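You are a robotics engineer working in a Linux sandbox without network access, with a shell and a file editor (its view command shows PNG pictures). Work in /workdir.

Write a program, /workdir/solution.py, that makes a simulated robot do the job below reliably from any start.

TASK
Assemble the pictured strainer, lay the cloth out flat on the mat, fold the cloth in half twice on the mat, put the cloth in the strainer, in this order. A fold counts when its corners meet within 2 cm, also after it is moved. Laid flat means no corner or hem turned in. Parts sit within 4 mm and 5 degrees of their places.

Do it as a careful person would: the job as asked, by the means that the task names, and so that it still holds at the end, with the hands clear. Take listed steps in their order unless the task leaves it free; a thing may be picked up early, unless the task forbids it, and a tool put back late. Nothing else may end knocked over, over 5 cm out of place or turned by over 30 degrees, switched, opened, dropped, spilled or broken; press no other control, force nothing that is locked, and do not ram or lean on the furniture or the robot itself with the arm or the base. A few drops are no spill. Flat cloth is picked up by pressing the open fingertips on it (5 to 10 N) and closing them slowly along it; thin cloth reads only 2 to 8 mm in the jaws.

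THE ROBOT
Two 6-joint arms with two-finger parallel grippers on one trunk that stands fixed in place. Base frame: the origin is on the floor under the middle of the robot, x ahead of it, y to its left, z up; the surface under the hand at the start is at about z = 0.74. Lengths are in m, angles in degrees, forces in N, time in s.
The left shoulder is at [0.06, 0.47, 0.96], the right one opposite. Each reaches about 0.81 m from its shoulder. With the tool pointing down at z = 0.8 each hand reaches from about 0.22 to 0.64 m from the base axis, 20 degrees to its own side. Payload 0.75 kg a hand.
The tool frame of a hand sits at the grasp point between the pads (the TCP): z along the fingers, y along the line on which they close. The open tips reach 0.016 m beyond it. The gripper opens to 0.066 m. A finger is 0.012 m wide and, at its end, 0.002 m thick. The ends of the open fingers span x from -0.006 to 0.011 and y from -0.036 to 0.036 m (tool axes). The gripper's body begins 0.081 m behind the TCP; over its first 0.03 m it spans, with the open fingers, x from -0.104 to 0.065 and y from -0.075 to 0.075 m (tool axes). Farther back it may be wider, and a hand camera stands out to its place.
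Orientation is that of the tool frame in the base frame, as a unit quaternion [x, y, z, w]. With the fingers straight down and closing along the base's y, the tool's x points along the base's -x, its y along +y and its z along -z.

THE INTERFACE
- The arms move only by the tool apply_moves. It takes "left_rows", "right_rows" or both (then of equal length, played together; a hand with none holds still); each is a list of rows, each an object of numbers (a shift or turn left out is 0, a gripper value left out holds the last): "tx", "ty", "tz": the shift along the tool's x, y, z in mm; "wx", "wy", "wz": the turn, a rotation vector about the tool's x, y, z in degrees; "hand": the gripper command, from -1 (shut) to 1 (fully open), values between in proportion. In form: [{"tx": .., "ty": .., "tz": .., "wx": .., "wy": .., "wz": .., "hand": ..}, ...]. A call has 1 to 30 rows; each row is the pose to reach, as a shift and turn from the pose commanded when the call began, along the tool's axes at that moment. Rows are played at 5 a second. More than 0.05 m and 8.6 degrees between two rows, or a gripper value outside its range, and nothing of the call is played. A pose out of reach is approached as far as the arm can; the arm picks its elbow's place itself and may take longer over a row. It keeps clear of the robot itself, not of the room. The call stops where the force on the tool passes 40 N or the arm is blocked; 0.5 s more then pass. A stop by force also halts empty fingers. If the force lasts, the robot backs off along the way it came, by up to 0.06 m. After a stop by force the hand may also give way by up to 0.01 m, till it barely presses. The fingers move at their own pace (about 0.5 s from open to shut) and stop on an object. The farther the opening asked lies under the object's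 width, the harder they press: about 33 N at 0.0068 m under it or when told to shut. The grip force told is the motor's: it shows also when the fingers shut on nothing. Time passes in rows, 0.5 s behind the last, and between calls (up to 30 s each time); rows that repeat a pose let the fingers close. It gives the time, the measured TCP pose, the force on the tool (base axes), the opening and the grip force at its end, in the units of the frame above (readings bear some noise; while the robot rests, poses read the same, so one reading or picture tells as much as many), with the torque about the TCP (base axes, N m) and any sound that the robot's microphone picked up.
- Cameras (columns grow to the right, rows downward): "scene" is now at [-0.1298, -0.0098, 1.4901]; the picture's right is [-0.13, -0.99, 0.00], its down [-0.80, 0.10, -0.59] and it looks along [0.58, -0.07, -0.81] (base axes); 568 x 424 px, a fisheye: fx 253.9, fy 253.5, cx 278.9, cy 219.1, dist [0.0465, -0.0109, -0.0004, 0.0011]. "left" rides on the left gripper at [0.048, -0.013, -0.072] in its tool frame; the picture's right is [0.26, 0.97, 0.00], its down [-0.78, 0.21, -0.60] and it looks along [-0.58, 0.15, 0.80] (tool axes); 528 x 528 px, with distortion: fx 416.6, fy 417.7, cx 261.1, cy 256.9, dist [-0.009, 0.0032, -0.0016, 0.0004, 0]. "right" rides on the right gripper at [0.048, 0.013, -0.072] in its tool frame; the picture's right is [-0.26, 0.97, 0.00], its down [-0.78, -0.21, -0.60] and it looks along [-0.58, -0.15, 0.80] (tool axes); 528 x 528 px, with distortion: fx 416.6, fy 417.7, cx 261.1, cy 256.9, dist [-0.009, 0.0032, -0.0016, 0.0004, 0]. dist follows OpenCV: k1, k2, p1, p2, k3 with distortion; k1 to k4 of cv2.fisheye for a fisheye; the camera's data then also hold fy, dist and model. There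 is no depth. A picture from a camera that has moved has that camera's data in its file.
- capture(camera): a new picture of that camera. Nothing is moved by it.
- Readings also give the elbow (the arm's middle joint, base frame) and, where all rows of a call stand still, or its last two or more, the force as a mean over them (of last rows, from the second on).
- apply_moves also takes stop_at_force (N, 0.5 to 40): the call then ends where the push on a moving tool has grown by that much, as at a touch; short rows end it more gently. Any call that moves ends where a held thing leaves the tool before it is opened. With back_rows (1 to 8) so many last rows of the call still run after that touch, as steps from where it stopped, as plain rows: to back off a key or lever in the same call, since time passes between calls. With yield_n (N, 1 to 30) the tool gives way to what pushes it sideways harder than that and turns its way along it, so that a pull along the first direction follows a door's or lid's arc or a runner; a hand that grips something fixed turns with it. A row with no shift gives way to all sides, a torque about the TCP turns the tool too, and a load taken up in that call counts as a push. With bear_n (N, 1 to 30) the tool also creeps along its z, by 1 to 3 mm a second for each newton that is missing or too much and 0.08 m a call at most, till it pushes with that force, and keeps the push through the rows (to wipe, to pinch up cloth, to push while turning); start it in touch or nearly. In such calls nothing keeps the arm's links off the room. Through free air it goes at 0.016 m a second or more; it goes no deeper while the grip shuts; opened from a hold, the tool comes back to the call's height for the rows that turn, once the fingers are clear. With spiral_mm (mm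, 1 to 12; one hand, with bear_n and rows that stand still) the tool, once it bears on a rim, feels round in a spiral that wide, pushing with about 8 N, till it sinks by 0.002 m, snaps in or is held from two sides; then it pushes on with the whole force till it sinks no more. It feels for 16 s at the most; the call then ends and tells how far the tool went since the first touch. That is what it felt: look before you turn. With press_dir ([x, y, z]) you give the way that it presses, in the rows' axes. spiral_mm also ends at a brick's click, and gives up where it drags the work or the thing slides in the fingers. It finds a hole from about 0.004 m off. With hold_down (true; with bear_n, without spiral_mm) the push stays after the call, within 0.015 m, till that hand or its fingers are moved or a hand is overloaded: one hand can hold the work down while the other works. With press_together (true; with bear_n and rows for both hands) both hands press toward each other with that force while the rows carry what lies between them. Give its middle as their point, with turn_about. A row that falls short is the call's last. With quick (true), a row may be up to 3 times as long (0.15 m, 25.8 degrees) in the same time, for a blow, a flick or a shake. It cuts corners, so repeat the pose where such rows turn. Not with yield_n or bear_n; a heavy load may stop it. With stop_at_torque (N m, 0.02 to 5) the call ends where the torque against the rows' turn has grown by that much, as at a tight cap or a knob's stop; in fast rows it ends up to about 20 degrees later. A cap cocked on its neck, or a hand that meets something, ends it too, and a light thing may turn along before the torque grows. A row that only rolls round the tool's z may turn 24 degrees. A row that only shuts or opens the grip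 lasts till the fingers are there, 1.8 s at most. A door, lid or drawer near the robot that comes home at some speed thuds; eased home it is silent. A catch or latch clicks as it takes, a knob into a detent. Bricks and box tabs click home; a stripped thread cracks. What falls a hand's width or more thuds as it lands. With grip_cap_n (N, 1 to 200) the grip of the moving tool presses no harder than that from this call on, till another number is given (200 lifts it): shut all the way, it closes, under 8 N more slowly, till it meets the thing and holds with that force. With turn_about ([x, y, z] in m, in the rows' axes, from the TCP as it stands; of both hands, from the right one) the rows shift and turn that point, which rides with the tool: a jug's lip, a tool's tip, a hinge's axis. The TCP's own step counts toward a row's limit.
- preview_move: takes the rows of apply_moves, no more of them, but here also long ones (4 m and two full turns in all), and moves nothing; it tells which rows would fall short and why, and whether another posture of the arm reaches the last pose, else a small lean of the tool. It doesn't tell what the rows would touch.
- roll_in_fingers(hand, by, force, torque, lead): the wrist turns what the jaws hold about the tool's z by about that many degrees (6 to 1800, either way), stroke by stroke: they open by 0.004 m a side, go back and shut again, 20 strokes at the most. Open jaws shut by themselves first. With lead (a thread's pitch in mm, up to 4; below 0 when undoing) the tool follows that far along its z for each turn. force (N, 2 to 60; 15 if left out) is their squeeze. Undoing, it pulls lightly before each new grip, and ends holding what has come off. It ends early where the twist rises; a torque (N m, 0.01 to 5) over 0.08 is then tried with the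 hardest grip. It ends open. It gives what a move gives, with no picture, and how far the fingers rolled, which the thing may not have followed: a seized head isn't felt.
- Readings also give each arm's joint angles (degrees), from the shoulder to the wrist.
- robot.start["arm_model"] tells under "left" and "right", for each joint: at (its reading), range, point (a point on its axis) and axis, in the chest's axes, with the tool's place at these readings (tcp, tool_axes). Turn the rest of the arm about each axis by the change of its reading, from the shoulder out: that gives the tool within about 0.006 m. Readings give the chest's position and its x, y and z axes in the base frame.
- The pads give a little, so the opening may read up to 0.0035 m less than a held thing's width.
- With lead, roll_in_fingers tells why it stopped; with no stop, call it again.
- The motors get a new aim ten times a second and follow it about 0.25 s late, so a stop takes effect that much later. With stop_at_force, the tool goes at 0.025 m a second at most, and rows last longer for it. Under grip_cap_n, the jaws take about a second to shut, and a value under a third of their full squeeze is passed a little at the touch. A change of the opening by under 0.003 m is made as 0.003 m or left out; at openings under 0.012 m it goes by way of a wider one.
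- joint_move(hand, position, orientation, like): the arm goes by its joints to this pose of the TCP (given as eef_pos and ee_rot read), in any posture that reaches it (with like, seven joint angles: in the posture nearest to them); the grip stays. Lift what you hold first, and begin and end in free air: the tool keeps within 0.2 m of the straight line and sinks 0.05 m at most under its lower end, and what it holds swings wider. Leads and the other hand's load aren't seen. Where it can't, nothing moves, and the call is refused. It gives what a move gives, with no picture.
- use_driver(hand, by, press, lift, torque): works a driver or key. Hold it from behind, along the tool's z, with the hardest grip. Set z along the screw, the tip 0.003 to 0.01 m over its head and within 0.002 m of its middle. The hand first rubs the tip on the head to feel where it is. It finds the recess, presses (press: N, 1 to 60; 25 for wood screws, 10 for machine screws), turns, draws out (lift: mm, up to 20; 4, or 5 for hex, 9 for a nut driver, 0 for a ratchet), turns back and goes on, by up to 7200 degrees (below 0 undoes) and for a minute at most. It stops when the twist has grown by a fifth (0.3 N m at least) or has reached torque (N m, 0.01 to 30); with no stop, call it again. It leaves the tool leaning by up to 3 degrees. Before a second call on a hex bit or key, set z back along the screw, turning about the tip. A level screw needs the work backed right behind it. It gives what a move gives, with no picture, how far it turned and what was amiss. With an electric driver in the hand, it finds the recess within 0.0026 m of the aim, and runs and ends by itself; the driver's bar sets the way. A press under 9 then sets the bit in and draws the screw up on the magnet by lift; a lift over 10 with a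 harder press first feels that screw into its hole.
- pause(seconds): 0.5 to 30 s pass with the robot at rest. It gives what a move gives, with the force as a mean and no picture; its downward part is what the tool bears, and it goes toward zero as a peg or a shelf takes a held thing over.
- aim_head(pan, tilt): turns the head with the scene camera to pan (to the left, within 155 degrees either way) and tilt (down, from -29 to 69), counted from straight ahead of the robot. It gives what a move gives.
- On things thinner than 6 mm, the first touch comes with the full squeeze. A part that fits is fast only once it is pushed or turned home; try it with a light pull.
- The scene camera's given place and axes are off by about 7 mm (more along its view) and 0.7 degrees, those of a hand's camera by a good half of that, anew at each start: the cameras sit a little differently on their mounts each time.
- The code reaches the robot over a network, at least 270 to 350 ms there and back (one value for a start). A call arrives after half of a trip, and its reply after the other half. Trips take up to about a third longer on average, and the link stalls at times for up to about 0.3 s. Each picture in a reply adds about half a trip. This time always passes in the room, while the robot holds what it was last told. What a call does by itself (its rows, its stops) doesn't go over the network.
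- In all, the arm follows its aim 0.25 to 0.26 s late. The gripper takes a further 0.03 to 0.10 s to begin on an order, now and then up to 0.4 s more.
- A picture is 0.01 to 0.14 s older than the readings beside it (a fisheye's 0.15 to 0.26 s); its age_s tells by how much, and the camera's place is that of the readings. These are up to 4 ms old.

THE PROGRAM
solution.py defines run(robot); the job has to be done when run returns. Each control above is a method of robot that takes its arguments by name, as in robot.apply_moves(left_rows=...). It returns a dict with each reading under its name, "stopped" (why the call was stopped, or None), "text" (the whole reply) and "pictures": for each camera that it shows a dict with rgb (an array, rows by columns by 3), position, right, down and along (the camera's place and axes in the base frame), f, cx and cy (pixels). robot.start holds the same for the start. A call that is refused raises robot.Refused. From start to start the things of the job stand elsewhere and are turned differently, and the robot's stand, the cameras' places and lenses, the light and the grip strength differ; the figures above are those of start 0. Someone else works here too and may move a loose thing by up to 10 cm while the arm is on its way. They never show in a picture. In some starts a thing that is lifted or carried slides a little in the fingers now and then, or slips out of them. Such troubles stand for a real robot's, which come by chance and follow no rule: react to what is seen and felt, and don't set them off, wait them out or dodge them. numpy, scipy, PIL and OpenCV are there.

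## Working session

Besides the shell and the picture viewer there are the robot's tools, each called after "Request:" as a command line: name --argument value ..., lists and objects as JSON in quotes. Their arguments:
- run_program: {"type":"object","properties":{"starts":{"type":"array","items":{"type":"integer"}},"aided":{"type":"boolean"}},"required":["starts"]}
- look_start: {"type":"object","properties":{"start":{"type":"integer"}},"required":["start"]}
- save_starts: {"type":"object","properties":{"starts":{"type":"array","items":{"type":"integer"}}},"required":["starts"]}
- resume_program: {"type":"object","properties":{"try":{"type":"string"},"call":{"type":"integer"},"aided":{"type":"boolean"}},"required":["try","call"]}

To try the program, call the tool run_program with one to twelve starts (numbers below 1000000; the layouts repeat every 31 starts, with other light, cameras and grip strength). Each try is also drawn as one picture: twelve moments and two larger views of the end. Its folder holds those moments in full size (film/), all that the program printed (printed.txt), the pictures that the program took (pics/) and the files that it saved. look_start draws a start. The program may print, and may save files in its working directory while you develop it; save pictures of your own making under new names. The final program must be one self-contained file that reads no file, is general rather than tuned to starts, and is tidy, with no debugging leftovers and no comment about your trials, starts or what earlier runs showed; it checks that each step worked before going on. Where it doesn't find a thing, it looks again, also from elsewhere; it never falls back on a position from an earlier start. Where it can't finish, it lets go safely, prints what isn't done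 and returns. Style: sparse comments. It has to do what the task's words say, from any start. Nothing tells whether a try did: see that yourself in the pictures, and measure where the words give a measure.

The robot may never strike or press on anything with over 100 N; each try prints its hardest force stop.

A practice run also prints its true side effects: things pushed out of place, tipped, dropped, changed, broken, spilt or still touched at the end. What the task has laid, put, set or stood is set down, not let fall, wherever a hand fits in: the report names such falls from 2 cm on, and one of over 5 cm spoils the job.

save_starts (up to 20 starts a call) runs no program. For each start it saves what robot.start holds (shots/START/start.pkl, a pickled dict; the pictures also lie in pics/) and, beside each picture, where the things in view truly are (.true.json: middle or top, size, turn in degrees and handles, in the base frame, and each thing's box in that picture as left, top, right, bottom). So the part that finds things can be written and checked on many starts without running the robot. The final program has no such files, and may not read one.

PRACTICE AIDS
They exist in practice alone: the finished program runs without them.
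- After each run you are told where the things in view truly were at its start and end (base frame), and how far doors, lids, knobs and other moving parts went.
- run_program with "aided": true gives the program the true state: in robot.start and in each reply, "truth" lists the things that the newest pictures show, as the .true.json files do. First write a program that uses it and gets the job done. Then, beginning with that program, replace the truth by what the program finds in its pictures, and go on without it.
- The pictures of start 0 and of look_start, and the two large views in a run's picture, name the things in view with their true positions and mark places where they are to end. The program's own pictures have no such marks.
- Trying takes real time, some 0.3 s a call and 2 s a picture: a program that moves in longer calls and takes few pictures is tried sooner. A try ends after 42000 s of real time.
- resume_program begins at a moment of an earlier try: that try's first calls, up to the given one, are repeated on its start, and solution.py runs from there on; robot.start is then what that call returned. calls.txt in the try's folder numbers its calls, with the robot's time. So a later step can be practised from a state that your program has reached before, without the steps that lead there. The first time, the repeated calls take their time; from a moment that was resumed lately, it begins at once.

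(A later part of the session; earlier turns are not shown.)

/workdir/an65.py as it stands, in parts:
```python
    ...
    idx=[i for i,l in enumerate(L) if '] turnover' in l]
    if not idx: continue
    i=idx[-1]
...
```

Request:
run_program --starts '[124,125,126,127,128,129,130,132,133,136]' --aided true

```text
start 124: the program ran to its end; ended at 1437 s after 713 calls; force stops 0; side effects: none; picture: runs/060_start124/film.png
truly, at the start (base frame, m): bearer rail middle [0.568, -0.398, 0.757], turned -91.0 degrees; bearer rail middle [0.756, -0.447, 0.757], turned -93.0 degrees; bearer rail middle [0.659, -0.173, 0.757], turned -86.0 degrees; strainer middle [0.387, 0.274, 0.758], turned -86.0 degrees; cloth middle [0.605, 0.208, 0.757], its own corners [[0.647, 0.302, 0.741], [0.632, 0.202, 0.741], [0.604, 0.085, 0.748], [0.618, 0.283, 0.747]], 27% lying open; mat top [0.453, -0.05, 0.744], turned 90.0 degrees; strain sieve top [0.387, 0.274, 0.751], turned -86.0 degrees; stoneware dish middle [0.398, -0.375, 0.765], turned -90.0 degrees
truly, at the end (base frame, m): bearer rail middle [0.324, -0.376, 0.791], turned -90.0 degrees; bearer rail middle [0.474, -0.375, 0.791], turned -90.0 degrees; bearer rail middle [0.399, -0.375, 0.791], turned -90.0 degrees; strainer middle [0.4, -0.376, 0.809], turned -90.0 degrees; cloth middle [0.52, -0.014, 0.754], its own corners [[0.518, 0.03, 0.768], [0.483, 0.048, 0.756], [0.545, -0.188, 0.765], [0.412, -0.04, 0.756]], 32% lying open; mat top [0.453, -0.05, 0.744], turned 90.0 degrees; stoneware dish middle [0.398, -0.375, 0.765], turned -90.0 degrees

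start 125: the program did not end by itself; ended at 1424 s after 724 calls; force stops 0; side effects: strain cloth is still touched; picture: runs/060_start125/film.png
truly, at the start (base frame, m): bearer rail middle [0.558, -0.252, 0.757], turned -96.0 degrees; bearer rail middle [0.716, -0.315, 0.757], turned -87.0 degrees; bearer rail middle [0.633, -0.25, 0.757], turned -81.0 degrees; strainer middle [0.381, 0.395, 0.758], turned -84.0 degrees; cloth middle [0.584, 0.402, 0.755], its own corners [[0.677, 0.468, 0.742], [0.644, 0.372, 0.741], [0.53, 0.336, 0.741], [0.572, 0.469, 0.774]], 31% lying open; mat top [0.453, 0.1, 0.744], turned 90.0 degrees; strain sieve top [0.381, 0.395, 0.751], turned -84.0 degrees
truly, at the end (base frame, m): bearer rail middle [0.322, -0.224, 0.791], turned -90.0 degrees; bearer rail middle [0.472, -0.225, 0.791], turned -90.0 degrees; bearer rail middle [0.397, -0.225, 0.791], turned -90.0 degrees; strainer middle [0.396, -0.225, 0.809], turned -90.0 degrees; cloth middle [0.444, 0.095, 0.763], its own corners [[0.486, 0.235, 0.801], [0.38, 0.059, 0.745], [0.462, -0.09, 0.779], [0.304, 0.105, 0.746]], 44% lying open; mat top [0.453, 0.1, 0.744], turned 90.0 degrees; strain sieve top [0.396, -0.225, 0.802], turned -90.0 degrees; stoneware dish middle [0.398, -0.225, 0.765], turned -90.0 degrees; leaflet middle [0.819, 0.089, 0.873], turned -89.0 degrees

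start 126: the program ran to its end; ended at 1357 s after 683 calls; force stops 0; side effects: none; picture: runs/060_start126/film.png
truly, at the start (base frame, m): bearer rail middle [0.565, -0.298, 0.757], turned -91.0 degrees; bearer rail middle [0.603, -0.27, 0.757], turned -90.0 degrees; bearer rail middle [0.685, -0.236, 0.757], turned -92.0 degrees; strainer middle [0.386, 0.444, 0.758], turned -179.0 degrees; cloth middle [0.57, 0.337, 0.757], its own corners [[0.643, 0.421, 0.741], [0.642, 0.331, 0.744], [0.532, 0.228, 0.742], [0.58, 0.382, 0.762]], 27% lying open; mat top [0.453, 0.05, 0.744], turned 90.0 degrees; strain sieve top [0.386, 0.444, 0.751], turned -179.0 degrees
truly, at the end (base frame, m): bearer rail middle [0.323, -0.275, 0.791], turned -90.0 degrees; bearer rail middle [0.399, -0.276, 0.791], turned -90.0 degrees; bearer rail middle [0.474, -0.276, 0.791], turned -90.0 degrees; strainer middle [0.399, -0.277, 0.809], turned 90.0 degrees; cloth middle [0.505, -0.041, 0.754], its own corners [[0.581, -0.031, 0.745], [0.489, -0.078, 0.778], [0.465, -0.027, 0.76], [0.483, -0.015, 0.745]], 36% lying open; mat top [0.453, 0.05, 0.744], turned 90.0 degrees; strain sieve top [0.399, -0.277, 0.802], turned -90.0 degrees; stoneware dish middle [0.398, -0.275, 0.765], turned -90.0 degrees

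start 127: the program ran to its end; ended at 1242 s after 628 calls; force stops 0; side effects: none; picture: runs/060_start127/film.png
truly, at the start (base frame, m): bearer rail middle [0.552, -0.363, 0.757], turned -89.0 degrees; bearer rail middle [0.601, -0.381, 0.757], turned -90.0 degrees; bearer rail middle [0.692, -0.368, 0.757], turned -91.0 degrees; strainer middle [0.378, 0.307, 0.758], turned 7.0 degrees; cloth middle [0.599, 0.244, 0.757], its own corners [[0.668, 0.329, 0.741], [0.64, 0.242, 0.741], [0.576, 0.154, 0.741], [0.602, 0.232, 0.781]], 29% lying open; mat top [0.453, -0.05, 0.744], turned 90.0 degrees; strain sieve top [0.378, 0.307, 0.751], turned 7.0 degrees; stoneware dish middle [0.398, -0.375, 0.765], turned -90.0 degrees
truly, at the end (base frame, m): bearer rail middle [0.323, -0.374, 0.791], turned -90.0 degrees; bearer rail middle [0.398, -0.376, 0.791], turned -90.0 degrees; bearer rail middle [0.474, -0.375, 0.791], turned -90.0 degrees; strainer middle [0.399, -0.375, 0.809], turned -90.0 degrees; cloth middle [0.395, -0.373, 0.809], its own corners [[0.333, -0.438, 0.815], [0.336, -0.442, 0.804], [0.334, -0.44, 0.805], [0.346, -0.428, 0.806]], 25% lying open; mat top [0.453, -0.05, 0.744], turned 90.0 degrees; strain sieve top [0.399, -0.375, 0.802], turned -90.0 degrees; stoneware dish middle [0.398, -0.375, 0.765], turned -90.0 degrees

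start 128: the simulator could not run this start; take another

start 129: the program ran to its end; ended at 1391 s after 670 calls; force stops 0; side effects: none; picture: runs/060_start129/film.png
truly, at the start (base frame, m): bearer rail middle [0.554, -0.361, 0.757], turned -89.0 degrees; bearer rail middle [0.635, -0.387, 0.757], turned -93.0 degrees; bearer rail middle [0.71, -0.41, 0.757], turned 96.0 degrees; strainer middle [0.372, 0.295, 0.758], turned -94.0 degrees; cloth middle [0.617, 0.239, 0.763], its own corners [[0.661, 0.328, 0.741], [0.643, 0.229, 0.741], [0.601, 0.123, 0.746], [0.646, 0.312, 0.765]], 22% lying open; mat top [0.453, -0.05, 0.744], turned 90.0 degrees; strain sieve top [0.372, 0.295, 0.751], turned -94.0 degrees
truly, at the end (base frame, m): bearer rail middle [0.323, -0.375, 0.791], turned -90.0 degrees; bearer rail middle [0.399, -0.375, 0.791], turned -90.0 degrees; bearer rail middle [0.473, -0.376, 0.791], turned 90.0 degrees; strainer middle [0.399, -0.376, 0.809], turned -90.0 degrees; cloth middle [0.441, -0.028, 0.746], its own corners [[0.565, -0.172, 0.752], [0.579, 0.091, 0.754], [0.319, 0.122, 0.745], [0.315, -0.124, 0.758]], 96% lying open; mat top [0.453, -0.05, 0.744], turned 90.0 degrees; strain sieve top [0.399, -0.376, 0.802], turned -90.0 degrees; stoneware dish middle [0.398, -0.375, 0.765], turned -90.0 degrees

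start 130: the program ran to its end; ended at 1287 s after 635 calls; force stops 0; side effects: none; picture: runs/060_start130/film.png
truly, at the start (base frame, m): bearer rail middle [0.552, -0.373, 0.757], turned -87.0 degrees; bearer rail middle [0.603, -0.385, 0.757], turned -89.0 degrees; bearer rail middle [0.682, -0.332, 0.757], turned -92.0 degrees; strainer middle [0.375, 0.322, 0.758], turned 84.0 degrees; cloth middle [0.613, 0.262, 0.758], its own corners [[0.685, 0.328, 0.741], [0.648, 0.24, 0.741], [0.573, 0.196, 0.749], [0.603, 0.34, 0.757]], 23% lying open; mat top [0.453, -0.05, 0.744], turned 90.0 degrees; strain sieve top [0.375, 0.322, 0.751], turned 84.0 degrees; stoneware dish middle [0.398, -0.375, 0.765], turned -90.0 degrees
truly, at the end (base frame, m): bearer rail middle [0.323, -0.374, 0.791], turned -90.0 degrees; bearer rail middle [0.398, -0.375, 0.791], turned -90.0 degrees; bearer rail middle [0.473, -0.375, 0.791], turned -90.0 degrees; strainer middle [0.398, -0.374, 0.809], turned 90.0 degrees; cloth middle [0.389, -0.364, 0.814], its own corners [[0.334, -0.429, 0.803], [0.349, -0.412, 0.811], [0.342, -0.432, 0.809], [0.33, -0.42, 0.809]], 20% lying open; mat top [0.453, -0.05, 0.744], turned 90.0 degrees; strain sieve top [0.398, -0.374, 0.802], turned -90.0 degrees; stoneware dish middle [0.398, -0.375, 0.765], turned -90.0 degrees

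start 132: the program ran to its end; ended at 1400 s after 656 calls; force stops 0; side effects: none; picture: runs/060_start132/film.png
truly, at the start (base frame, m): bearer rail middle [0.551, -0.399, 0.757], turned -88.0 degrees; bearer rail middle [0.601, -0.373, 0.757], turned -92.0 degrees; bearer rail middle [0.677, -0.373, 0.757], turned -80.0 degrees; strainer middle [0.38, 0.254, 0.758], turned -94.0 degrees; cloth middle [0.566, 0.271, 0.756], its own corners [[0.646, 0.341, 0.741], [0.645, 0.252, 0.747], [0.518, 0.186, 0.741], [0.494, 0.319, 0.783]], 31% lying open; mat top [0.453, -0.05, 0.744], turned 90.0 degrees; strain sieve top [0.38, 0.254, 0.751], turned -94.0 degrees; stoneware dish middle [0.398, -0.375, 0.765], turned -90.0 degrees
truly, at the end (base frame, m): bearer rail middle [0.324, -0.374, 0.791], turned -90.0 degrees; bearer rail middle [0.398, -0.374, 0.791], turned -90.0 degrees; bearer rail middle [0.473, -0.374, 0.791], turned -90.0 degrees; strainer middle [0.399, -0.374, 0.809], turned -90.0 degrees; cloth middle [0.525, 0.014, 0.751], its own corners [[0.47, 0.061, 0.747], [0.414, -0.016, 0.748], [0.561, -0.152, 0.768], [0.452, 0.069, 0.749]], 39% lying open; mat top [0.453, -0.05, 0.744], turned 90.0 degrees; strain sieve top [0.399, -0.374, 0.802], turned -90.0 degrees; stoneware dish middle [0.398, -0.375, 0.765], turned -90.0 degrees

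start 133: the program ran to its end; ended at 1382 s after 683 calls; force stops 0; side effects: none; picture: runs/060_start133/film.png
truly, at the start (base frame, m): bearer rail middle [0.545, -0.376, 0.757], turned -92.0 degrees; bearer rail middle [0.601, -0.354, 0.757], turned -83.0 degrees; bearer rail middle [0.679, -0.311, 0.757], turned 91.0 degrees; strainer middle [0.392, 0.32, 0.758], turned -93.0 degrees; cloth middle [0.601, 0.298, 0.757], its own corners [[0.647, 0.389, 0.741], [0.63, 0.29, 0.741], [0.591, 0.186, 0.766], [0.613, 0.357, 0.742]], 27% lying open; mat top [0.453, 0.0, 0.744], turned 90.0 degrees; strain sieve top [0.392, 0.32, 0.751], turned -93.0 degrees
truly, at the end (base frame, m): bearer rail middle [0.323, -0.325, 0.791], turned -90.0 degrees; bearer rail middle [0.398, -0.326, 0.791], turned -90.0 degrees; bearer rail middle [0.472, -0.326, 0.791], turned 90.0 degrees; strainer middle [0.398, -0.326, 0.809], turned -90.0 degrees; cloth middle [0.422, 0.221, 0.756], its own corners [[0.405, 0.341, 0.741], [0.411, 0.147, 0.758], [0.456, 0.204, 0.752], [0.391, 0.256, 0.753]], 28% lying open; mat top [0.453, 0.0, 0.744], turned 90.0 degrees; strain sieve top [0.398, -0.326, 0.802], turned -90.0 degrees; stoneware dish middle [0.398, -0.325, 0.765], turned -90.0 degrees

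start 136: the program ran to its end; ended at 1390 s after 673 calls; force stops 0; side effects: none; picture: runs/060_start136/film.png
truly, at the start (base frame, m): bearer rail middle [0.561, -0.265, 0.757], turned -93.0 degrees; bearer rail middle [0.609, -0.263, 0.757], turned -88.0 degrees; bearer rail middle [0.651, -0.279, 0.757], turned -91.0 degrees; strainer middle [0.383, 0.339, 0.758], turned -87.0 degrees; cloth middle [0.575, 0.386, 0.759], its own corners [[0.629, 0.477, 0.741], [0.615, 0.379, 0.741], [0.563, 0.301, 0.741], [0.611, 0.422, 0.762]], 26% lying open; mat top [0.453, 0.05, 0.744], turned 90.0 degrees; strain sieve top [0.383, 0.339, 0.751], turned -87.0 degrees
truly, at the end (base frame, m): bearer rail middle [0.323, -0.275, 0.791], turned -90.0 degrees; bearer rail middle [0.398, -0.274, 0.791], turned -90.0 degrees; bearer rail middle [0.474, -0.275, 0.791], turned -90.0 degrees; strainer middle [0.399, -0.275, 0.809], turned -90.0 degrees; cloth middle [0.45, 0.044, 0.746], its own corners [[0.573, -0.102, 0.75], [0.301, -0.068, 0.758], [0.335, 0.192, 0.753], [0.593, 0.144, 0.769]], 95% lying open; mat top [0.453, 0.05, 0.744], turned 90.0 degrees; strain sieve top [0.399, -0.275, 0.802], turned -90.0 degrees; stoneware dish middle [0.398, -0.275, 0.765], turned -90.0 degrees
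```

```bash
cd /workdir; python3 an65.py 060 | grep -v both; python3 an62.py 060; cat runs/060_start125/printed.txt | tail -5; tail -5 runs/060_start125/dbg.txt | cut -c1-200; grep -E "FLAT|FINISHED|AGAIN|TROUBLE|OVERTIME" runs/060_start*/dbg.txt | cut -c6-130
```

```text
060_start124 -15.783
  over   L [214.  -3.  15.] goal [216.  -2.  16.] R [215. -90.  16.] goal [216. -91.  14.] d 87 goal 89 h [229.  16.] f [251.  16.] [2.7, 2.7]
  rel   h [238.  26.] f [252.  16.] h-f [-14.  10.]
060_start126 -28.9666
  over   L [213.  -4.  14.] goal [214.  -2.  16.] R [232. -85.  13.] goal [233. -85.  14.] d 83 goal 85 h [233.  10.] f [245.  27.] [2.1, 3.4]
  rel   h [243.  37.] f [243.  29.] h-f [0. 8.]
060_start127 -12.9685
  over   L [210.  -3.  15.] goal [210.  -2.  16.] R [203. -93.  14.] goal [202. -94.  14.] d 91 goal 92 h [232.   1.] f [246.  14.] [2.8, 4.1]
  rel   h [241.  12.] f [246.  16.] h-f [-5. -4.]
060_start124
   seen     along [  5.   8. -10.  -3.] out [-4. -7. 10.  2.] z [1. 2. 1. 8.] 24 [65.7, 66.1]
       folded? 2 0.2654 [137. 136. 131. 151.] 0.0134
   pushed   along [-0.  8. -6. -2.] out [-3. -8.  8.  3.] z [ 3. 13. 10. 19.] 21 [44.8, 66.1]
   clamped  along [-10.  12.  -3.  -0.] out [ -2. -10.   8.   4.] z [11. 26. 22. 26.] 28 [4.6, 66.1]
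       bite left [[12, 3, -29], [29, -4, -13], [25, -5, -18], [19, 2, -2]]
   laid     along [-22.  15.   0.   7.] out [ 0.  4.  2. -5.] z [61. 68. 90. 92.] 42 [66.1, 3.8]
   opened   along [-19.  14.  -0.   5.] out [-2. -2.  4.  0.] z [59. 70. 86. 87.] 36 [66.1, 16.0]
   seen     along [-18.  15.  -1.   3.] out [-4. -7.  8.  4.] z [59. 59. 62. 67.] 33 [66.1, 66.1]
       folded? 2 0.2639 [139. 145. 140. 132.] 0.0134
   patted   along [-17.  15.  -2.   3.] out [-5. -6.  8.  4.] z [59. 58. 58. 58.] 32 [66.1, 0.0]
   seen     along [-18.  16.  -1.   3.] out [-5. -6.  7.  4.] z [59. 59. 61. 65.] 33 [66.1, 65.7]
       folded? 2 0.2663 [136. 146. 140. 134.] 0.0123
060_start126
   seen     along [-2. -2. -2.  6.] out [-6. -4.  7.  3.] z [1. 3. 7. 9.] 13 [65.9, 65.5]
       folded? 2 0.2785 [132. 142. 155. 145.] 0.014
   pushed   along [-1. -2. -2.  6.] out [-6. -4.  6.  4.] z [ 1.  3.  6. 14.] 17 [44.7, 65.5]
   clamped  along [-6. -6.  2.  8.] out [-3. -2.  2.  3.] z [11. 12.  1. 34.] 33 [3.8, 65.5]
       bite left [[33, -7, -28], [32, 17, -4], [28, 3, -4], [27, 4, -4]]
   laid     along [-11.  -9.   5.  15.] out [ 0. -2.  8. -7.] z [82. 82. 78. 93.] 29 [65.5, 3.8]
   opened   along [-12.  -8.   3.  17.] out [-2. -3.  7. -3.] z [76. 77. 66. 85.] 30 [65.5, 15.8]
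   seen     along [-13. -10.   8.  16.] out [ 0.  0.  1. -1.] z [59. 61. 59. 73.] 31 [65.5, 65.5]
       folded? 2 0.2616 [135. 136. 146. 141.] 0.0168
   patted   along [-14. -11.  10.  16.] out [ 2.  2. -3. -0.] z [58. 59. 58. 60.] 29 [65.5, 0.0]
   seen     along [-14. -11.   9.  16.] out [ 2.  2. -4.  1.] z [59. 60. 59. 61.] 30 [65.5, 65.7]
       folded? 2 0.2521 [118. 139. 148. 141.] 0.0092
060_start127
   seen     along [  2.   4. -10.   6.] out [ 2.  2. -8.  4.] z [ 3.  5.  4. 10.] 21 [66.0, 65.6]
       folded? 2 0.2688 [141. 140. 133. 143.] 0.0055
   pushed   along [  1.   4. -10.   6.] out [ 1.  3. -9.  5.] z [ 4.  6.  5. 12.] 22 [45.4, 65.6]
   clamped  along [  2.   6. -10.   2.] out [ 1.  2. -8.  6.] z [12. 15. 14. 26.] 21 [3.8, 65.6]
       bite left [[36, -3, -18], [31, 8, -11], [32, 7, -15], [22, 0, -2]]
   laid     along [-3.  3. -7.  8.] out [ 5.  5. -6. -4.] z [87. 85. 79. 94.] 21 [65.9, 3.8]
   opened   along [-1.  2. -7.  6.] out [ 6.  6. -6. -5.] z [86. 87. 80. 96.] 20 [65.9, 16.4]
   seen     along [ 1.  3. -8.  4.] out [ 4.  4. -8.  0.] z [61. 61. 62. 75.] 19 [65.9, 66.0]
       folded? 2 0.2631 [132. 139. 143. 136.] 0.0035
   patted   along [ 1.  3. -9.  5.] out [ 5.  3. -9.  1.] z [58. 59. 59. 61.] 17 [65.9, 0.0]
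   seen     along [ 1.  3. -9.  4.] out [ 5.  3. -9.  1.] z [60. 61. 62. 71.] 18 [65.9, 66.0]
       folded? 2 0.2671 [136. 140. 141. 137.] 0.0029
060_start128
   seen     along [-1.  1. -1.  0.] out [-7. -6. 10.  4.] z [2. 4. 2. 6.] 15 [65.7, 65.7]
       folded? 2 0.2827 [149. 139. 130. 156.] 0.0095
   pushed   along [-3.  1.  2.  1.] out [-6. -6.  8.  4.] z [4. 7. 1. 6.] 15 [44.8, 65.7]
   clamped  along [-3.  1.  5. -2.] out [-7. -7.  9.  5.] z [18. 23. 20. 29.] 18 [3.8, 65.7]
       bite left [[26, -7, -18], [31, 4, -18], [15, 1, -19], [14, 2, -13]]
   laid     along [-12.  -8.  10.  11.] out [ 5.  3. -0. -7.] z [65. 69. 91. 90.] 36 [65.7, 3.0]
   opened   along [-17.  -8.  12.  14.] out [ 0. -1.  5. -5.] z [59. 60. 72. 78.] 35 [65.7, 16.3]
   seen     along [-18. -10.  14.  14.] out [-1. -2.  5. -2.] z [59. 59. 67. 70.] 34 [65.7, 65.7]
       folded? 2 0.2535 [138. 128. 140. 140.] 0.0061
   patted   along [-20. -11.  16.  15.] out [-2. -3.  5. -1.] z [60. 58. 60. 61.] 36 [65.7, 0.0]
   seen     along [-20. -12.  16.  16.] out [-2. -2.  5. -1.] z [59. 59. 59. 61.] 36 [65.7, 65.7]
       folded? 2 0.263 [139. 129. 142. 143.] 0.0051
060_start129
   seen     along [ 2. -0. -1. -2.] out [-3. -4.  4.  4.] z [ 5.  7.  8. 11.] 9 [65.9, 65.9]
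       folded? 2 0.2716 [139. 139. 136. 147.] 0.0048
   pushed   along [ 1.  0. -0. -1.] out [-2. -4.  4.  4.] z [ 9. 10. 11. 14.] 8 [45.0, 65.9]
   clamped  along [ 2. -0. -0. -1.] out [-3. -4.  4.  4.] z [19. 21. 22. 24.] 8 [4.0, 65.9]
       bite left [[34, 0, -17], [34, -2, -17], [28, 4, -17], [27, 1, -17]]
   laid     along [-3.  1.  2. -0.] out [ 8. -0.  1. -8.] z [80. 88. 93. 96.] 23 [65.9, 4.0]
   opened   along [-2. -0.  2.  1.] out [ 6. -1.  1. -6.] z [78. 86. 91. 95.] 20 [65.9, 15.8]
   seen     along [ 2. -0.  0. -2.] out [-1. -1.  2. -1.] z [67. 75. 78. 84.] 17 [65.9, 65.5]
       folded? 2 0.2584 [134. 134. 141. 134.] 0.0114
   patted   along [-0. -0.  1.  0.] out [-0. -1.  2. -0.] z [58. 59. 60. 62.] 4 [65.9, 0.0]
   seen     along [ 0. -0.  1. -1.] out [ 0. -1.  2. -1.] z [63. 65. 67. 72.] 9 [65.9, 65.9]
       folded? 2 0.2592 [133. 137. 142. 134.] 0.0042
060_start130
   seen     along [ 14.   8.  -5. -17.] out [-3. -2. 10. -5.] z [ 1. 10.  1.  9.] 32 [65.5, 65.5]
       folded? 2 0.2689 [139. 137. 135. 150.] 0.0142
   pushed   along [ 14.   7.  -4. -17.] out [-4. -2. 10. -5.] z [ 4. 12.  1.  8.] 31 [44.5, 65.5]
   clamped  along [ 11.   8.  -5. -14.] out [-2. -2. 11. -6.] z [20. 20. 19. 10.] 27 [4.2, 65.5]
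       bite left [[21, 3, -18], [15, -3, 8], [33, -6, -3], [21, 1, -15]]
   laid     along [  3.  11.  -3. -11.] out [10. -2.  2. -9.] z [76. 78. 91. 74.] 24 [65.9, 4.0]
   opened   along [  3.  10.  -1. -12.] out [ 10.  -4.   6. -11.] z [73. 80. 88. 76.] 25 [65.9, 15.8]
   seen     along [  1.  10.  -2. -10.] out [  8.  -2.   8. -14.] z [59. 66. 72. 71.] 26 [65.9, 65.5]
       folded? 2 0.2315 [127. 110. 146. 135.] 0.0167
   patted   along [  5.   9.  -4. -10.] out [  6.  -1.   8. -14.] z [58. 59. 60. 63.] 24 [65.9, 0.0]
   seen     along [  4.   8.  -3. -10.] out [  6.  -3.   8. -12.] z [59. 65. 65. 67.] 24 [65.9, 65.9]
       folded? 2 0.2337 [122. 116. 147. 134.] 0.0155
060_start132
   seen     along [ 6.  2. -6. -2.] out [-3. -6.  7.  2.] z [1. 3. 5. 5.] 16 [65.6, 65.6]
       folded? 2 0.279 [140. 139. 139. 148.] 0.0095
   pushed   along [ 6.  2. -5. -3.] out [-4. -6.  7.  3.] z [4. 5. 5. 6.] 15 [44.8, 65.6]
   clamped  along [ 7.  2. -6. -3.] out [-4. -5.  6.  3.] z [17. 21. 21. 24.] 16 [4.0, 65.6]
       bite left [[39, -4, -9], [28, 1, -16], [30, 7, -18], [36, -5, -13]]
   laid     along [-0.  3. -4.  1.] out [ 6. -1. -1. -4.] z [80. 83. 91. 90.] 14 [65.6, 3.8]
   opened   along [-0.  2. -4.  3.] out [ 3. -1. -0. -2.] z [82. 81. 90. 85.] 10 [65.6, 15.6]
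   seen     along [ 1.  2. -5.  2.] out [ 3. -2.  3. -4.] z [59. 61. 65. 62.] 10 [65.6, 66.0]
       folded? 2 0.2323 [123. 121. 145. 132.] 0.0287
   patted   along [ 1.  2. -6.  3.] out [ 3. -2.  3. -4.] z [58. 59. 60. 62.] 11 [65.6, 0.0]
   seen     along [ 1.  1. -5.  3.] out [ 3. -2.  3. -4.] z [59. 61. 62. 62.] 10 [65.6, 65.8]
       folded? 2 0.2252 [117. 123. 148. 132.] 0.0094
060_start133
   seen     along [  9.  10. -13.  -6.] out [ -9. -10.  14.   6.] z [1. 3. 7. 9.] 33 [65.6, 65.9]
       folded? 2 0.2836 [145. 133. 138. 161.] 0.0197
   pushed   along [  6.   8. -10.  -4.] out [ -8. -12.  14.   6.] z [ 9. 12.  9. 11.] 31 [44.8, 65.9]
   clamped  along [ 5.  7. -8. -4.] out [-10. -12.  15.   6.] z [24. 26. 16. 22.] 32 [3.8, 65.9]
       bite left [[18, -3, -12], [27, -1, -5], [1, 1, -24], [3, 1, -21]]
       folded? 2 0.2404 [146. 206. 141. 118.] 0.0705
[713 1401s p113] pinched [('right', 0.0023, array([ 3. , -0.8,  3.1]))] [32]
[721 1413s p113] stretched 0.2961 [2.9, 2.3]
[721 1413s p113] taut open 0.14 top 1.021 [[457, 131, 274], [457, -40, 130], [454, -200, 236], [455, 11, 70]] sides [224 192 268 237]
[723 1417s p113] curtain open 0.14 top 1.022 [[308, 136, 273], [315, -36, 125], [315, -190, 241], [310, 19, 66]] sides [226 193 272 238]
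[723 1417s p113] [2.9, 2.3]
060_start124/dbg.txt:[380 697s p69] FLAT open 0.99 top 0.76 [[566, -135, 5], [568, 139, 16], [298, 145, 1], [293, -128, 1]] s
060_start124/dbg.txt:[542 1033s p90] FINISHED
060_start124/dbg.txt:[713 1435s p104] OVERTIME
060_start125/dbg.txt:[295 536s p55] FLAT open 1.0 top 0.756 [[302, 116, 1], [573, 115, 11], [576, -159, 9], [301, -161, 5]] s
060_start125/dbg.txt:[445 821s p78] AGAIN 0.01
060_start125/dbg.txt:[542 1067s p89] FLAT open 0.99 top 0.754 [[562, -158, 1], [287, -142, 2], [300, 135, 3], [573, 113, 3]] 
060_start125/dbg.txt:[695 1349s p112] AGAIN 0.01
060_start126/dbg.txt:[348 652s p67] FLAT open 0.99 top 0.756 [[299, 122, 3], [575, 113, 1], [567, -156, 11], [296, -155, 4]] 
060_start126/dbg.txt:[519 994s p92] FINISHED
060_start126/dbg.txt:[683 1355s p106] OVERTIME
060_start127/dbg.txt:[471 912s p72] FLAT open 0.99 top 0.758 [[311, 156, 2], [307, -119, 1], [581, -125, 11], [569, 148, 14]]
060_start127/dbg.txt:[627 1238s p93] FINISHED
060_start128/dbg.txt:[326 593s p60] FLAT open 0.99 top 0.758 [[306, 145, 1], [568, 117, 14], [561, -154, 4], [285, -132, 1]] 
060_start128/dbg.txt:[497 927s p83] FINISHED
060_start129/dbg.txt:[381 745s p67] FLAT open 1.0 top 0.758 [[574, 147, 12], [304, 143, 4], [306, -133, 1], [575, -126, 12]] 
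060_start129/dbg.txt:[540 1074s p88] FINISHED
060_start129/dbg.txt:[670 1389s p104] OVERTIME
060_start130/dbg.txt:[475 937s p71] FLAT open 0.98 top 0.758 [[317, -134, 5], [326, 126, 1], [577, 140, 14], [584, -129, 10]]
060_start130/dbg.txt:[634 1283s p94] FINISHED
060_start132/dbg.txt:[368 745s p63] FLAT open 0.99 top 0.757 [[574, 150, 7], [580, -121, 1], [303, -129, 4], [300, 148, 1]] s
060_start132/dbg.txt:[526 1078s p84] FINISHED
060_start132/dbg.txt:[656 1398s p99] OVERTIME
060_start133/dbg.txt:[322 605s p61] FLAT open 1.0 top 0.756 [[314, 151, 4], [587, 126, 1], [571, -142, 7], [298, -126, 9]] si
060_start133/dbg.txt:[467 901s p78] AGAIN 0.01
060_start133/dbg.txt:[683 1380s p97] OVERTIME
060_start136/dbg.txt:[390 753s p65] FLAT open 0.99 top 0.758 [[320, -176, 4], [300, 98, 13], [568, 125, 5], [585, -150, 14]] 
060_start136/dbg.txt:[475 923s p76] AGAIN 0.01
060_start136/dbg.txt:[673 1388s p94] OVERTIMETraceback (most recent call last):
  File "/workdir/an65.py", line 13, in <module>
    st,calls,notes=pickle.load(open(d+'/log.pkl','rb'))
                               ~~~~^^^^^^^^^^^^^^^^^^^
FileNotFoundError: [Errno 2] No such file or directory: 'runs/060_start128/log.pkl'
```

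```bash
cd /workdir && ls runs/060_start125 runs/060_start128; cat runs/060_start125/printed.txt runs/060_start128/printed.txt | tail; tail -3 runs/060_start125/calls.txt | cut -c1-200; tail -3 runs/060_start128/dbg.txt | cut -c1-200; free -m; cat /sys/fs/cgroup/memory.max /sys/fs/cgroup/memory.events /sys/fs/cgroup/memory.peak 2>/dev/null; df -h /workdir /tmp | tail -2; du -sh runs; dmesg 2>/dev/null | tail -5
```

```text
runs/060_start125:
calls.txt
dbg.txt
film
film.png
pics
printed.txt
solution.py
state.pkl

runs/060_start128:
dbg.txt
pics
printed.txt
solution.py
state.pkl
722 1415.5 s apply_moves
723 1417.1 s pause
724 1424.1 s apply_moves
[649 1284s p99] taut open 0.15 top 1.019 [[430, -138, 273], [436, 121, 265], [488, -3, 69], [492, -112, 49]] sides [259 238 111 234]
[651 1288s p99] curtain open 0.15 top 1.039 [[282, -149, 293], [286, 105, 285], [362, -11, 84], [345, -125, 67]] sides [254 245 116 236]
[651 1288s p99] [1.9, 1.9]
               total        used        free      shared  buff/cache   available
Mem:            3984         374        3486          13         352        3610
Swap:              0           0           0
/dev/vda        252G  5.7G   76G   7% /
/dev/vda        252G  5.7G   76G   7% /
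3.3G	runs
```

```bash
cd /workdir && sed -i "s/    if not idx: continue/    if not idx or not os.path.exists(d+'\/log.pkl'): continue/" an65.py && python3 an65.py 060; python3 an60.py 060 | grep -E "start|both|seen|over" | cut -c1-150; grep "\] travel" runs/060*/dbg.txt
```

```text
060_start124 -15.783
  both   L [ 0. -1. 14.] goal [ 0.  0. 13.] R [ -0. -99.   2.] goal [ -1. -99.   0.] d 99 goal 100 h [-16.  18.] f [247.  17.] [2.7, 6.1]
  over   L [214.  -3.  15.] goal [216.  -2.  16.] R [215. -90.  16.] goal [216. -91.  14.] d 87 goal 89 h [229.  16.] f [251.  16.] [2.7, 2.7]
  rel   h [238.  26.] f [252.  16.] h-f [-14.  10.]
060_start126 -28.9666
  both   L [ 1. -0. 12.] goal [ 0.  0. 13.] R [ 20. -93.   6.] goal [ 23. -93.   2.] d 95 goal 97 h [-24.   8.] f [245.  17.] [2.3, 3.6]
  over   L [213.  -4.  14.] goal [214.  -2.  16.] R [232. -85.  13.] goal [233. -85.  14.] d 83 goal 85 h [233.  10.] f [245.  27.] [2.1, 3.4]
  rel   h [243.  37.] f [243.  29.] h-f [0. 8.]
060_start127 -12.9685
  both   L [ 0. -0. 13.] goal [ 0.  0. 13.] R [  -8. -101.    2.] goal [  -8. -102.    0.] d 102 goal 103 h [-26.   8.] f [236.  15.] [2.8, 4.1]
  over   L [210.  -3.  15.] goal [210.  -2.  16.] R [203. -93.  14.] goal [202. -94.  14.] d 91 goal 92 h [232.   1.] f [246.  14.] [2.8, 4.1]
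  rel   h [241.  12.] f [246.  16.] h-f [-5. -4.]
060_start129 -12.838
  both   L [-0. -0. 13.] goal [ 0.  0. 13.] R [  -4. -100.    2.] goal [  -4. -100.    0.] d 101 goal 101 h [-26.  17.] f [238.  14.] [2.5, 5.4]
  over   L [212.  -4.  14.] goal [213.  -2.  16.] R [210. -93.  12.] goal [210. -92.  14.] d 88 goal 90 h [237.  10.] f [246.  11.] [2.9, 5.4]
  rel   h [244.  22.] f [246.  16.] h-f [-1.  6.]
060_start130 -15.216
  both   L [-1. -0. 12.] goal [ 0.  0. 13.] R [ -9. -95.   6.] goal [-11. -99.   0.] d 95 goal 101 h [-16.   9.] f [241.  13.] [2.9, 2.9]
  over   L [213.  -3.  15.] goal [214.  -2.  16.] R [203. -89.  17.] goal [203. -91.  14.] d 87 goal 90 h [231.  11.] f [255.   6.] [2.7, 1.7]
  rel   h [238.  13.] f [258.   5.] h-f [-20.   8.]
060_start132 -14.281
  both   L [-0. -2. 12.] goal [ 0.  0. 13.] R [  -5. -103.    1.] goal [  -6. -103.    0.] d 101 goal 104 h [-29.  12.] f [239.  16.] [2.8, 2.0]
  over   L [212.  -3.  14.] goal [212.  -2.  16.] R [206. -94.  15.] goal [207. -95.  14.] d 91 goal 93 h [236.  14.] f [250.  14.] [2.6, 2.0]
  rel   h [242.  21.] f [251.  13.] h-f [-8.  8.]
060_start133 -21.7352
  both   L [-0. -2. 13.] goal [ 0.  0. 13.] R [ -17. -100.    3.] goal [ -22. -101.    1.] d 101 goal 104 h [-25.  17.] f [240.   8.] [2.6, 1.6]
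  over   L [206.  -6.  16.] goal [206.  -2.  16.] R [185. -92.  14.] goal [185. -93.  14.] d 89 goal 94 h [223.   5.] f [254.   3.] [2.6, 1.6]
  rel   h [236.  23.] f [257.   7.] h-f [-21.  17.]
060_start136 -25.7763
  both   L [ 1. -1. 15.] goal [ 0.  0. 13.] R [ 17. -99.   4.] goal [ 14. -97.   2.] d 99 goal 99 h [-16.  -7.] f [250.   8.] [2.1, 3.4]
  over   L [238.  -2.  15.] goal [238.  -2.  16.] R [252. -89.  14.] goal [252. -89.  14.] d 88 goal 88 h [271.  -1.] f [257.  10.] [2.1, 3.6]
  rel   h [274.   4.] f [255.  14.] h-f [ 19. -10.]
060_start124 H -16 quad3 [42. 27.] quad2 [  39. -112.]
   both      fb [30. 20.] ft [32. 18.] ht [-230.   22.] hb [-235.   19.] z [ 2.  8. 29. 23.] h-f [-263.    1.] 267
   over      fb [33. 19.] ft [35. 16.] ht [ 6. 20.] hb [19. 16.] z [ 1.  1. 31. 28.] h-f [-22.   0.] 41
   seen      fb [34. 20.] ft [37. 16.] ht [17. 31.] hb [26. 24.] z [1. 2. 1. 8.] h-f [-14.  10.] 25
   seen      fb [37. 18.] ft [40. 16.] ht [20. 32.] hb [30. 25.] z [1. 2. 1. 7.] h-f [-14.  12.] 25
060_start126 H -29 quad3 [50. 33.] quad2 [  -3. -103.]
   both      fb [31. 22.] ft [29. 17.] ht [-236.   14.] hb [-241.    6.] z [ 1. 15. 26. 25.] h-f [-269.   -9.] 273
   over      fb [31. 29.] ft [30. 28.] ht [14. 16.] hb [23.  7.] z [ 1.  8. 27. 32.] h-f [-12. -17.] 38
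   seen      fb [29. 31.] ft [28. 31.] ht [24. 41.] hb [33. 37.] z [ 1.  4. 10. 10.] h-f [0. 8.] 14
   seen      fb [25. 31.] ft [25. 32.] ht [21. 43.] hb [32. 40.] z [1. 3. 8. 9.] h-f [ 1. 10.] 14
060_start127 H -13 quad3 [36. 27.] quad2 [  35. -114.]
   both      fb [25. 17.] ft [27. 17.] ht [-230.    1.] hb [-243.   19.] z [ 6. 12. 14. 17.] h-f [-262.   -7.] 270
   over      fb [34. 16.] ft [36. 16.] ht [15.  0.] hb [29.  6.] z [ 6. 11. 13. 34.] h-f [-13. -13.] 30
   seen      fb [35. 18.] ft [37. 19.] ht [22.  8.] hb [39. 20.] z [ 3.  5.  4. 12.] h-f [-5. -4.] 22
   seen      fb [35. 20.] ft [37. 21.] ht [22. 11.] hb [39. 23.] z [ 3.  5.  4. 10.] h-f [-5. -3.] 21
060_start128 H -30 quad3 [49. 22.] quad2 [   4. -109.]
   both      fb [31. 14.] ft [34. 16.] ht [-226.    9.] hb [-234.    9.] z [ 3.  6. 20. 19.] h-f [-262.   -6.] 267
   over      fb [33. 10.] ft [34. 12.] ht [20. 13.] hb [33.  5.] z [ 3.  6. 20. 29.] h-f [-7. -2.] 26
   seen      fb [33. 12.] ft [35. 13.] ht [27. 23.] hb [33. 16.] z [2. 4. 1. 8.] h-f [-4.  7.] 13
   seen      fb [31. 12.] ft [33. 13.] ht [26. 28.] hb [31. 21.] z [2. 3. 1. 5.] h-f [-3. 12.] 16
060_start129 H -13 quad3 [35. 28.] quad2 [  34. -111.]
   both      fb [27. 20.] ft [23. 11.] ht [-240.   19.] hb [-239.   19.] z [ 6. 17. 28. 19.] h-f [-264.    3.] 268
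   over      fb [35. 16.] ft [30. 10.] ht [21. 16.] hb [25.  8.] z [ 7. 15. 26. 33.] h-f [-9. -1.] 28
   seen      fb [34. 20.] ft [31. 17.] ht [30. 25.] hb [32. 23.] z [ 6.  9. 11. 15.] h-f [-1.  6.] 9
   seen      fb [33. 21.] ft [30. 20.] ht [30. 28.] hb [30. 27.] z [ 5.  7.  8. 11.] h-f [-2.  7.] 8
060_start130 H -15 quad3 [37. 27.] quad2 [  33. -113.]
   both      fb [32. 16.] ft [23. 14.] ht [-236.   18.] hb [-223.    5.] z [ 1. 13. 30. 14.] h-f [-257.   -4.] 269
   over      fb [46.  8.] ft [37.  9.] ht [19. 23.] hb [16.  4.] z [ 1. 14. 29. 19.] h-f [-24.   5.] 41
   seen      fb [48.  7.] ft [40.  8.] ht [29. 22.] hb [20.  8.] z [ 1. 12.  5. 13.] h-f [-20.   8.] 30
   seen      fb [47.  6.] ft [41.  8.] ht [31. 24.] hb [17. 10.] z [1. 9. 1. 9.] h-f [-20.  10.] 31
060_start132 H -14 quad3 [36. 26.] quad2 [  37. -110.]
   both      fb [28. 19.] ft [24. 17.] ht [-241.   15.] hb [-241.   13.] z [ 1.  4. 27. 24.] h-f [-267.   -4.] 271
   over      fb [39. 16.] ft [35. 15.] ht [20. 19.] hb [27. 12.] z [ 2.  5. 28. 27.] h-f [-13.  -0.] 32
   seen      fb [41. 16.] ft [36. 15.] ht [28. 26.] hb [32. 20.] z [1. 3. 6. 8.] h-f [-8.  8.] 17
   seen      fb [42. 16.] ft [38. 15.] ht [31. 28.] hb [34. 22.] z [1. 3. 5. 5.] h-f [-8.  9.] 16
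060_start133 H -22 quad3 [44. 23.] quad2 [  36. -118.]
   both      fb [34. 10.] ft [33. 10.] ht [-227.   22.] hb [-236.   17.] z [ 1. 11. 26. 23.] h-f [-265.    9.] 271
   over      fb [48.  6.] ft [47.  5.] ht [20. 13.] hb [13.  1.] z [ 1. 11. 32. 38.] h-f [-31.   2.] 51
   seen      fb [50.  9.] ft [50.  8.] ht [28. 32.] hb [32. 19.] z [ 1.  3.  9. 24.] h-f [-21.  17.] 33
   seen      fb [49.  9.] ft [50.  8.] ht [29. 34.] hb [37. 24.] z [1. 3. 7. 8.] h-f [-17.  20.] 33
060_start136 H -26 quad3 [53. 28.] quad2 [ -26. -117.]
   both      fb [22. 12.] ft [1. 8.] ht [-262.  -14.] hb [-247.    4.] z [ 8. 18. 31. 16.] h-f [-266.  -15.] 285
   over      fb [28. 16.] ft [9. 9.] ht [57. -6.] hb [9. 7.] z [ 1. 13.  8. 19.] h-f [ 15. -12.] 51
   seen      fb [27. 15.] ft [ 6. 17.] ht [55. -6.] hb [16. 19.] z [ 1. 10.  1. 25.] h-f [ 19. -10.] 54
   seen      fb [26. 15.] ft [ 6. 19.] ht [55. -6.] hb [16. 24.] z [ 1.  5.  1. 19.] h-f [20. -8.] 55
runs/060_start124/dbg.txt:[439 818s p76] travel 0.2165
runs/060_start125/dbg.txt:[350 649s p62] travel 0.2195
runs/060_start125/dbg.txt:[387 718s p68] travel 0.2205
runs/060_start125/dbg.txt:[425 784s p74] travel 0.2125
runs/060_start125/dbg.txt:[598 1179s p96] travel 0.2235
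runs/060_start125/dbg.txt:[637 1245s p102] travel 0.2245
runs/060_start125/dbg.txt:[675 1312s p108] travel 0.2255
runs/060_start126/dbg.txt:[402 762s p74] travel 0.2145
runs/060_start127/dbg.txt:[526 1027s p79] travel 0.2105
runs/060_start128/dbg.txt:[382 704s p67] travel 0.2045
runs/060_start129/dbg.txt:[435 858s p74] travel 0.2135
runs/060_start130/dbg.txt:[531 1059s p78] travel 0.2135
runs/060_start132/dbg.txt:[423 868s p70] travel 0.2125
runs/060_start133/dbg.txt:[377 721s p68] travel 0.2065
runs/060_start136/dbg.txt:[446 860s p72] travel 0.2385
```

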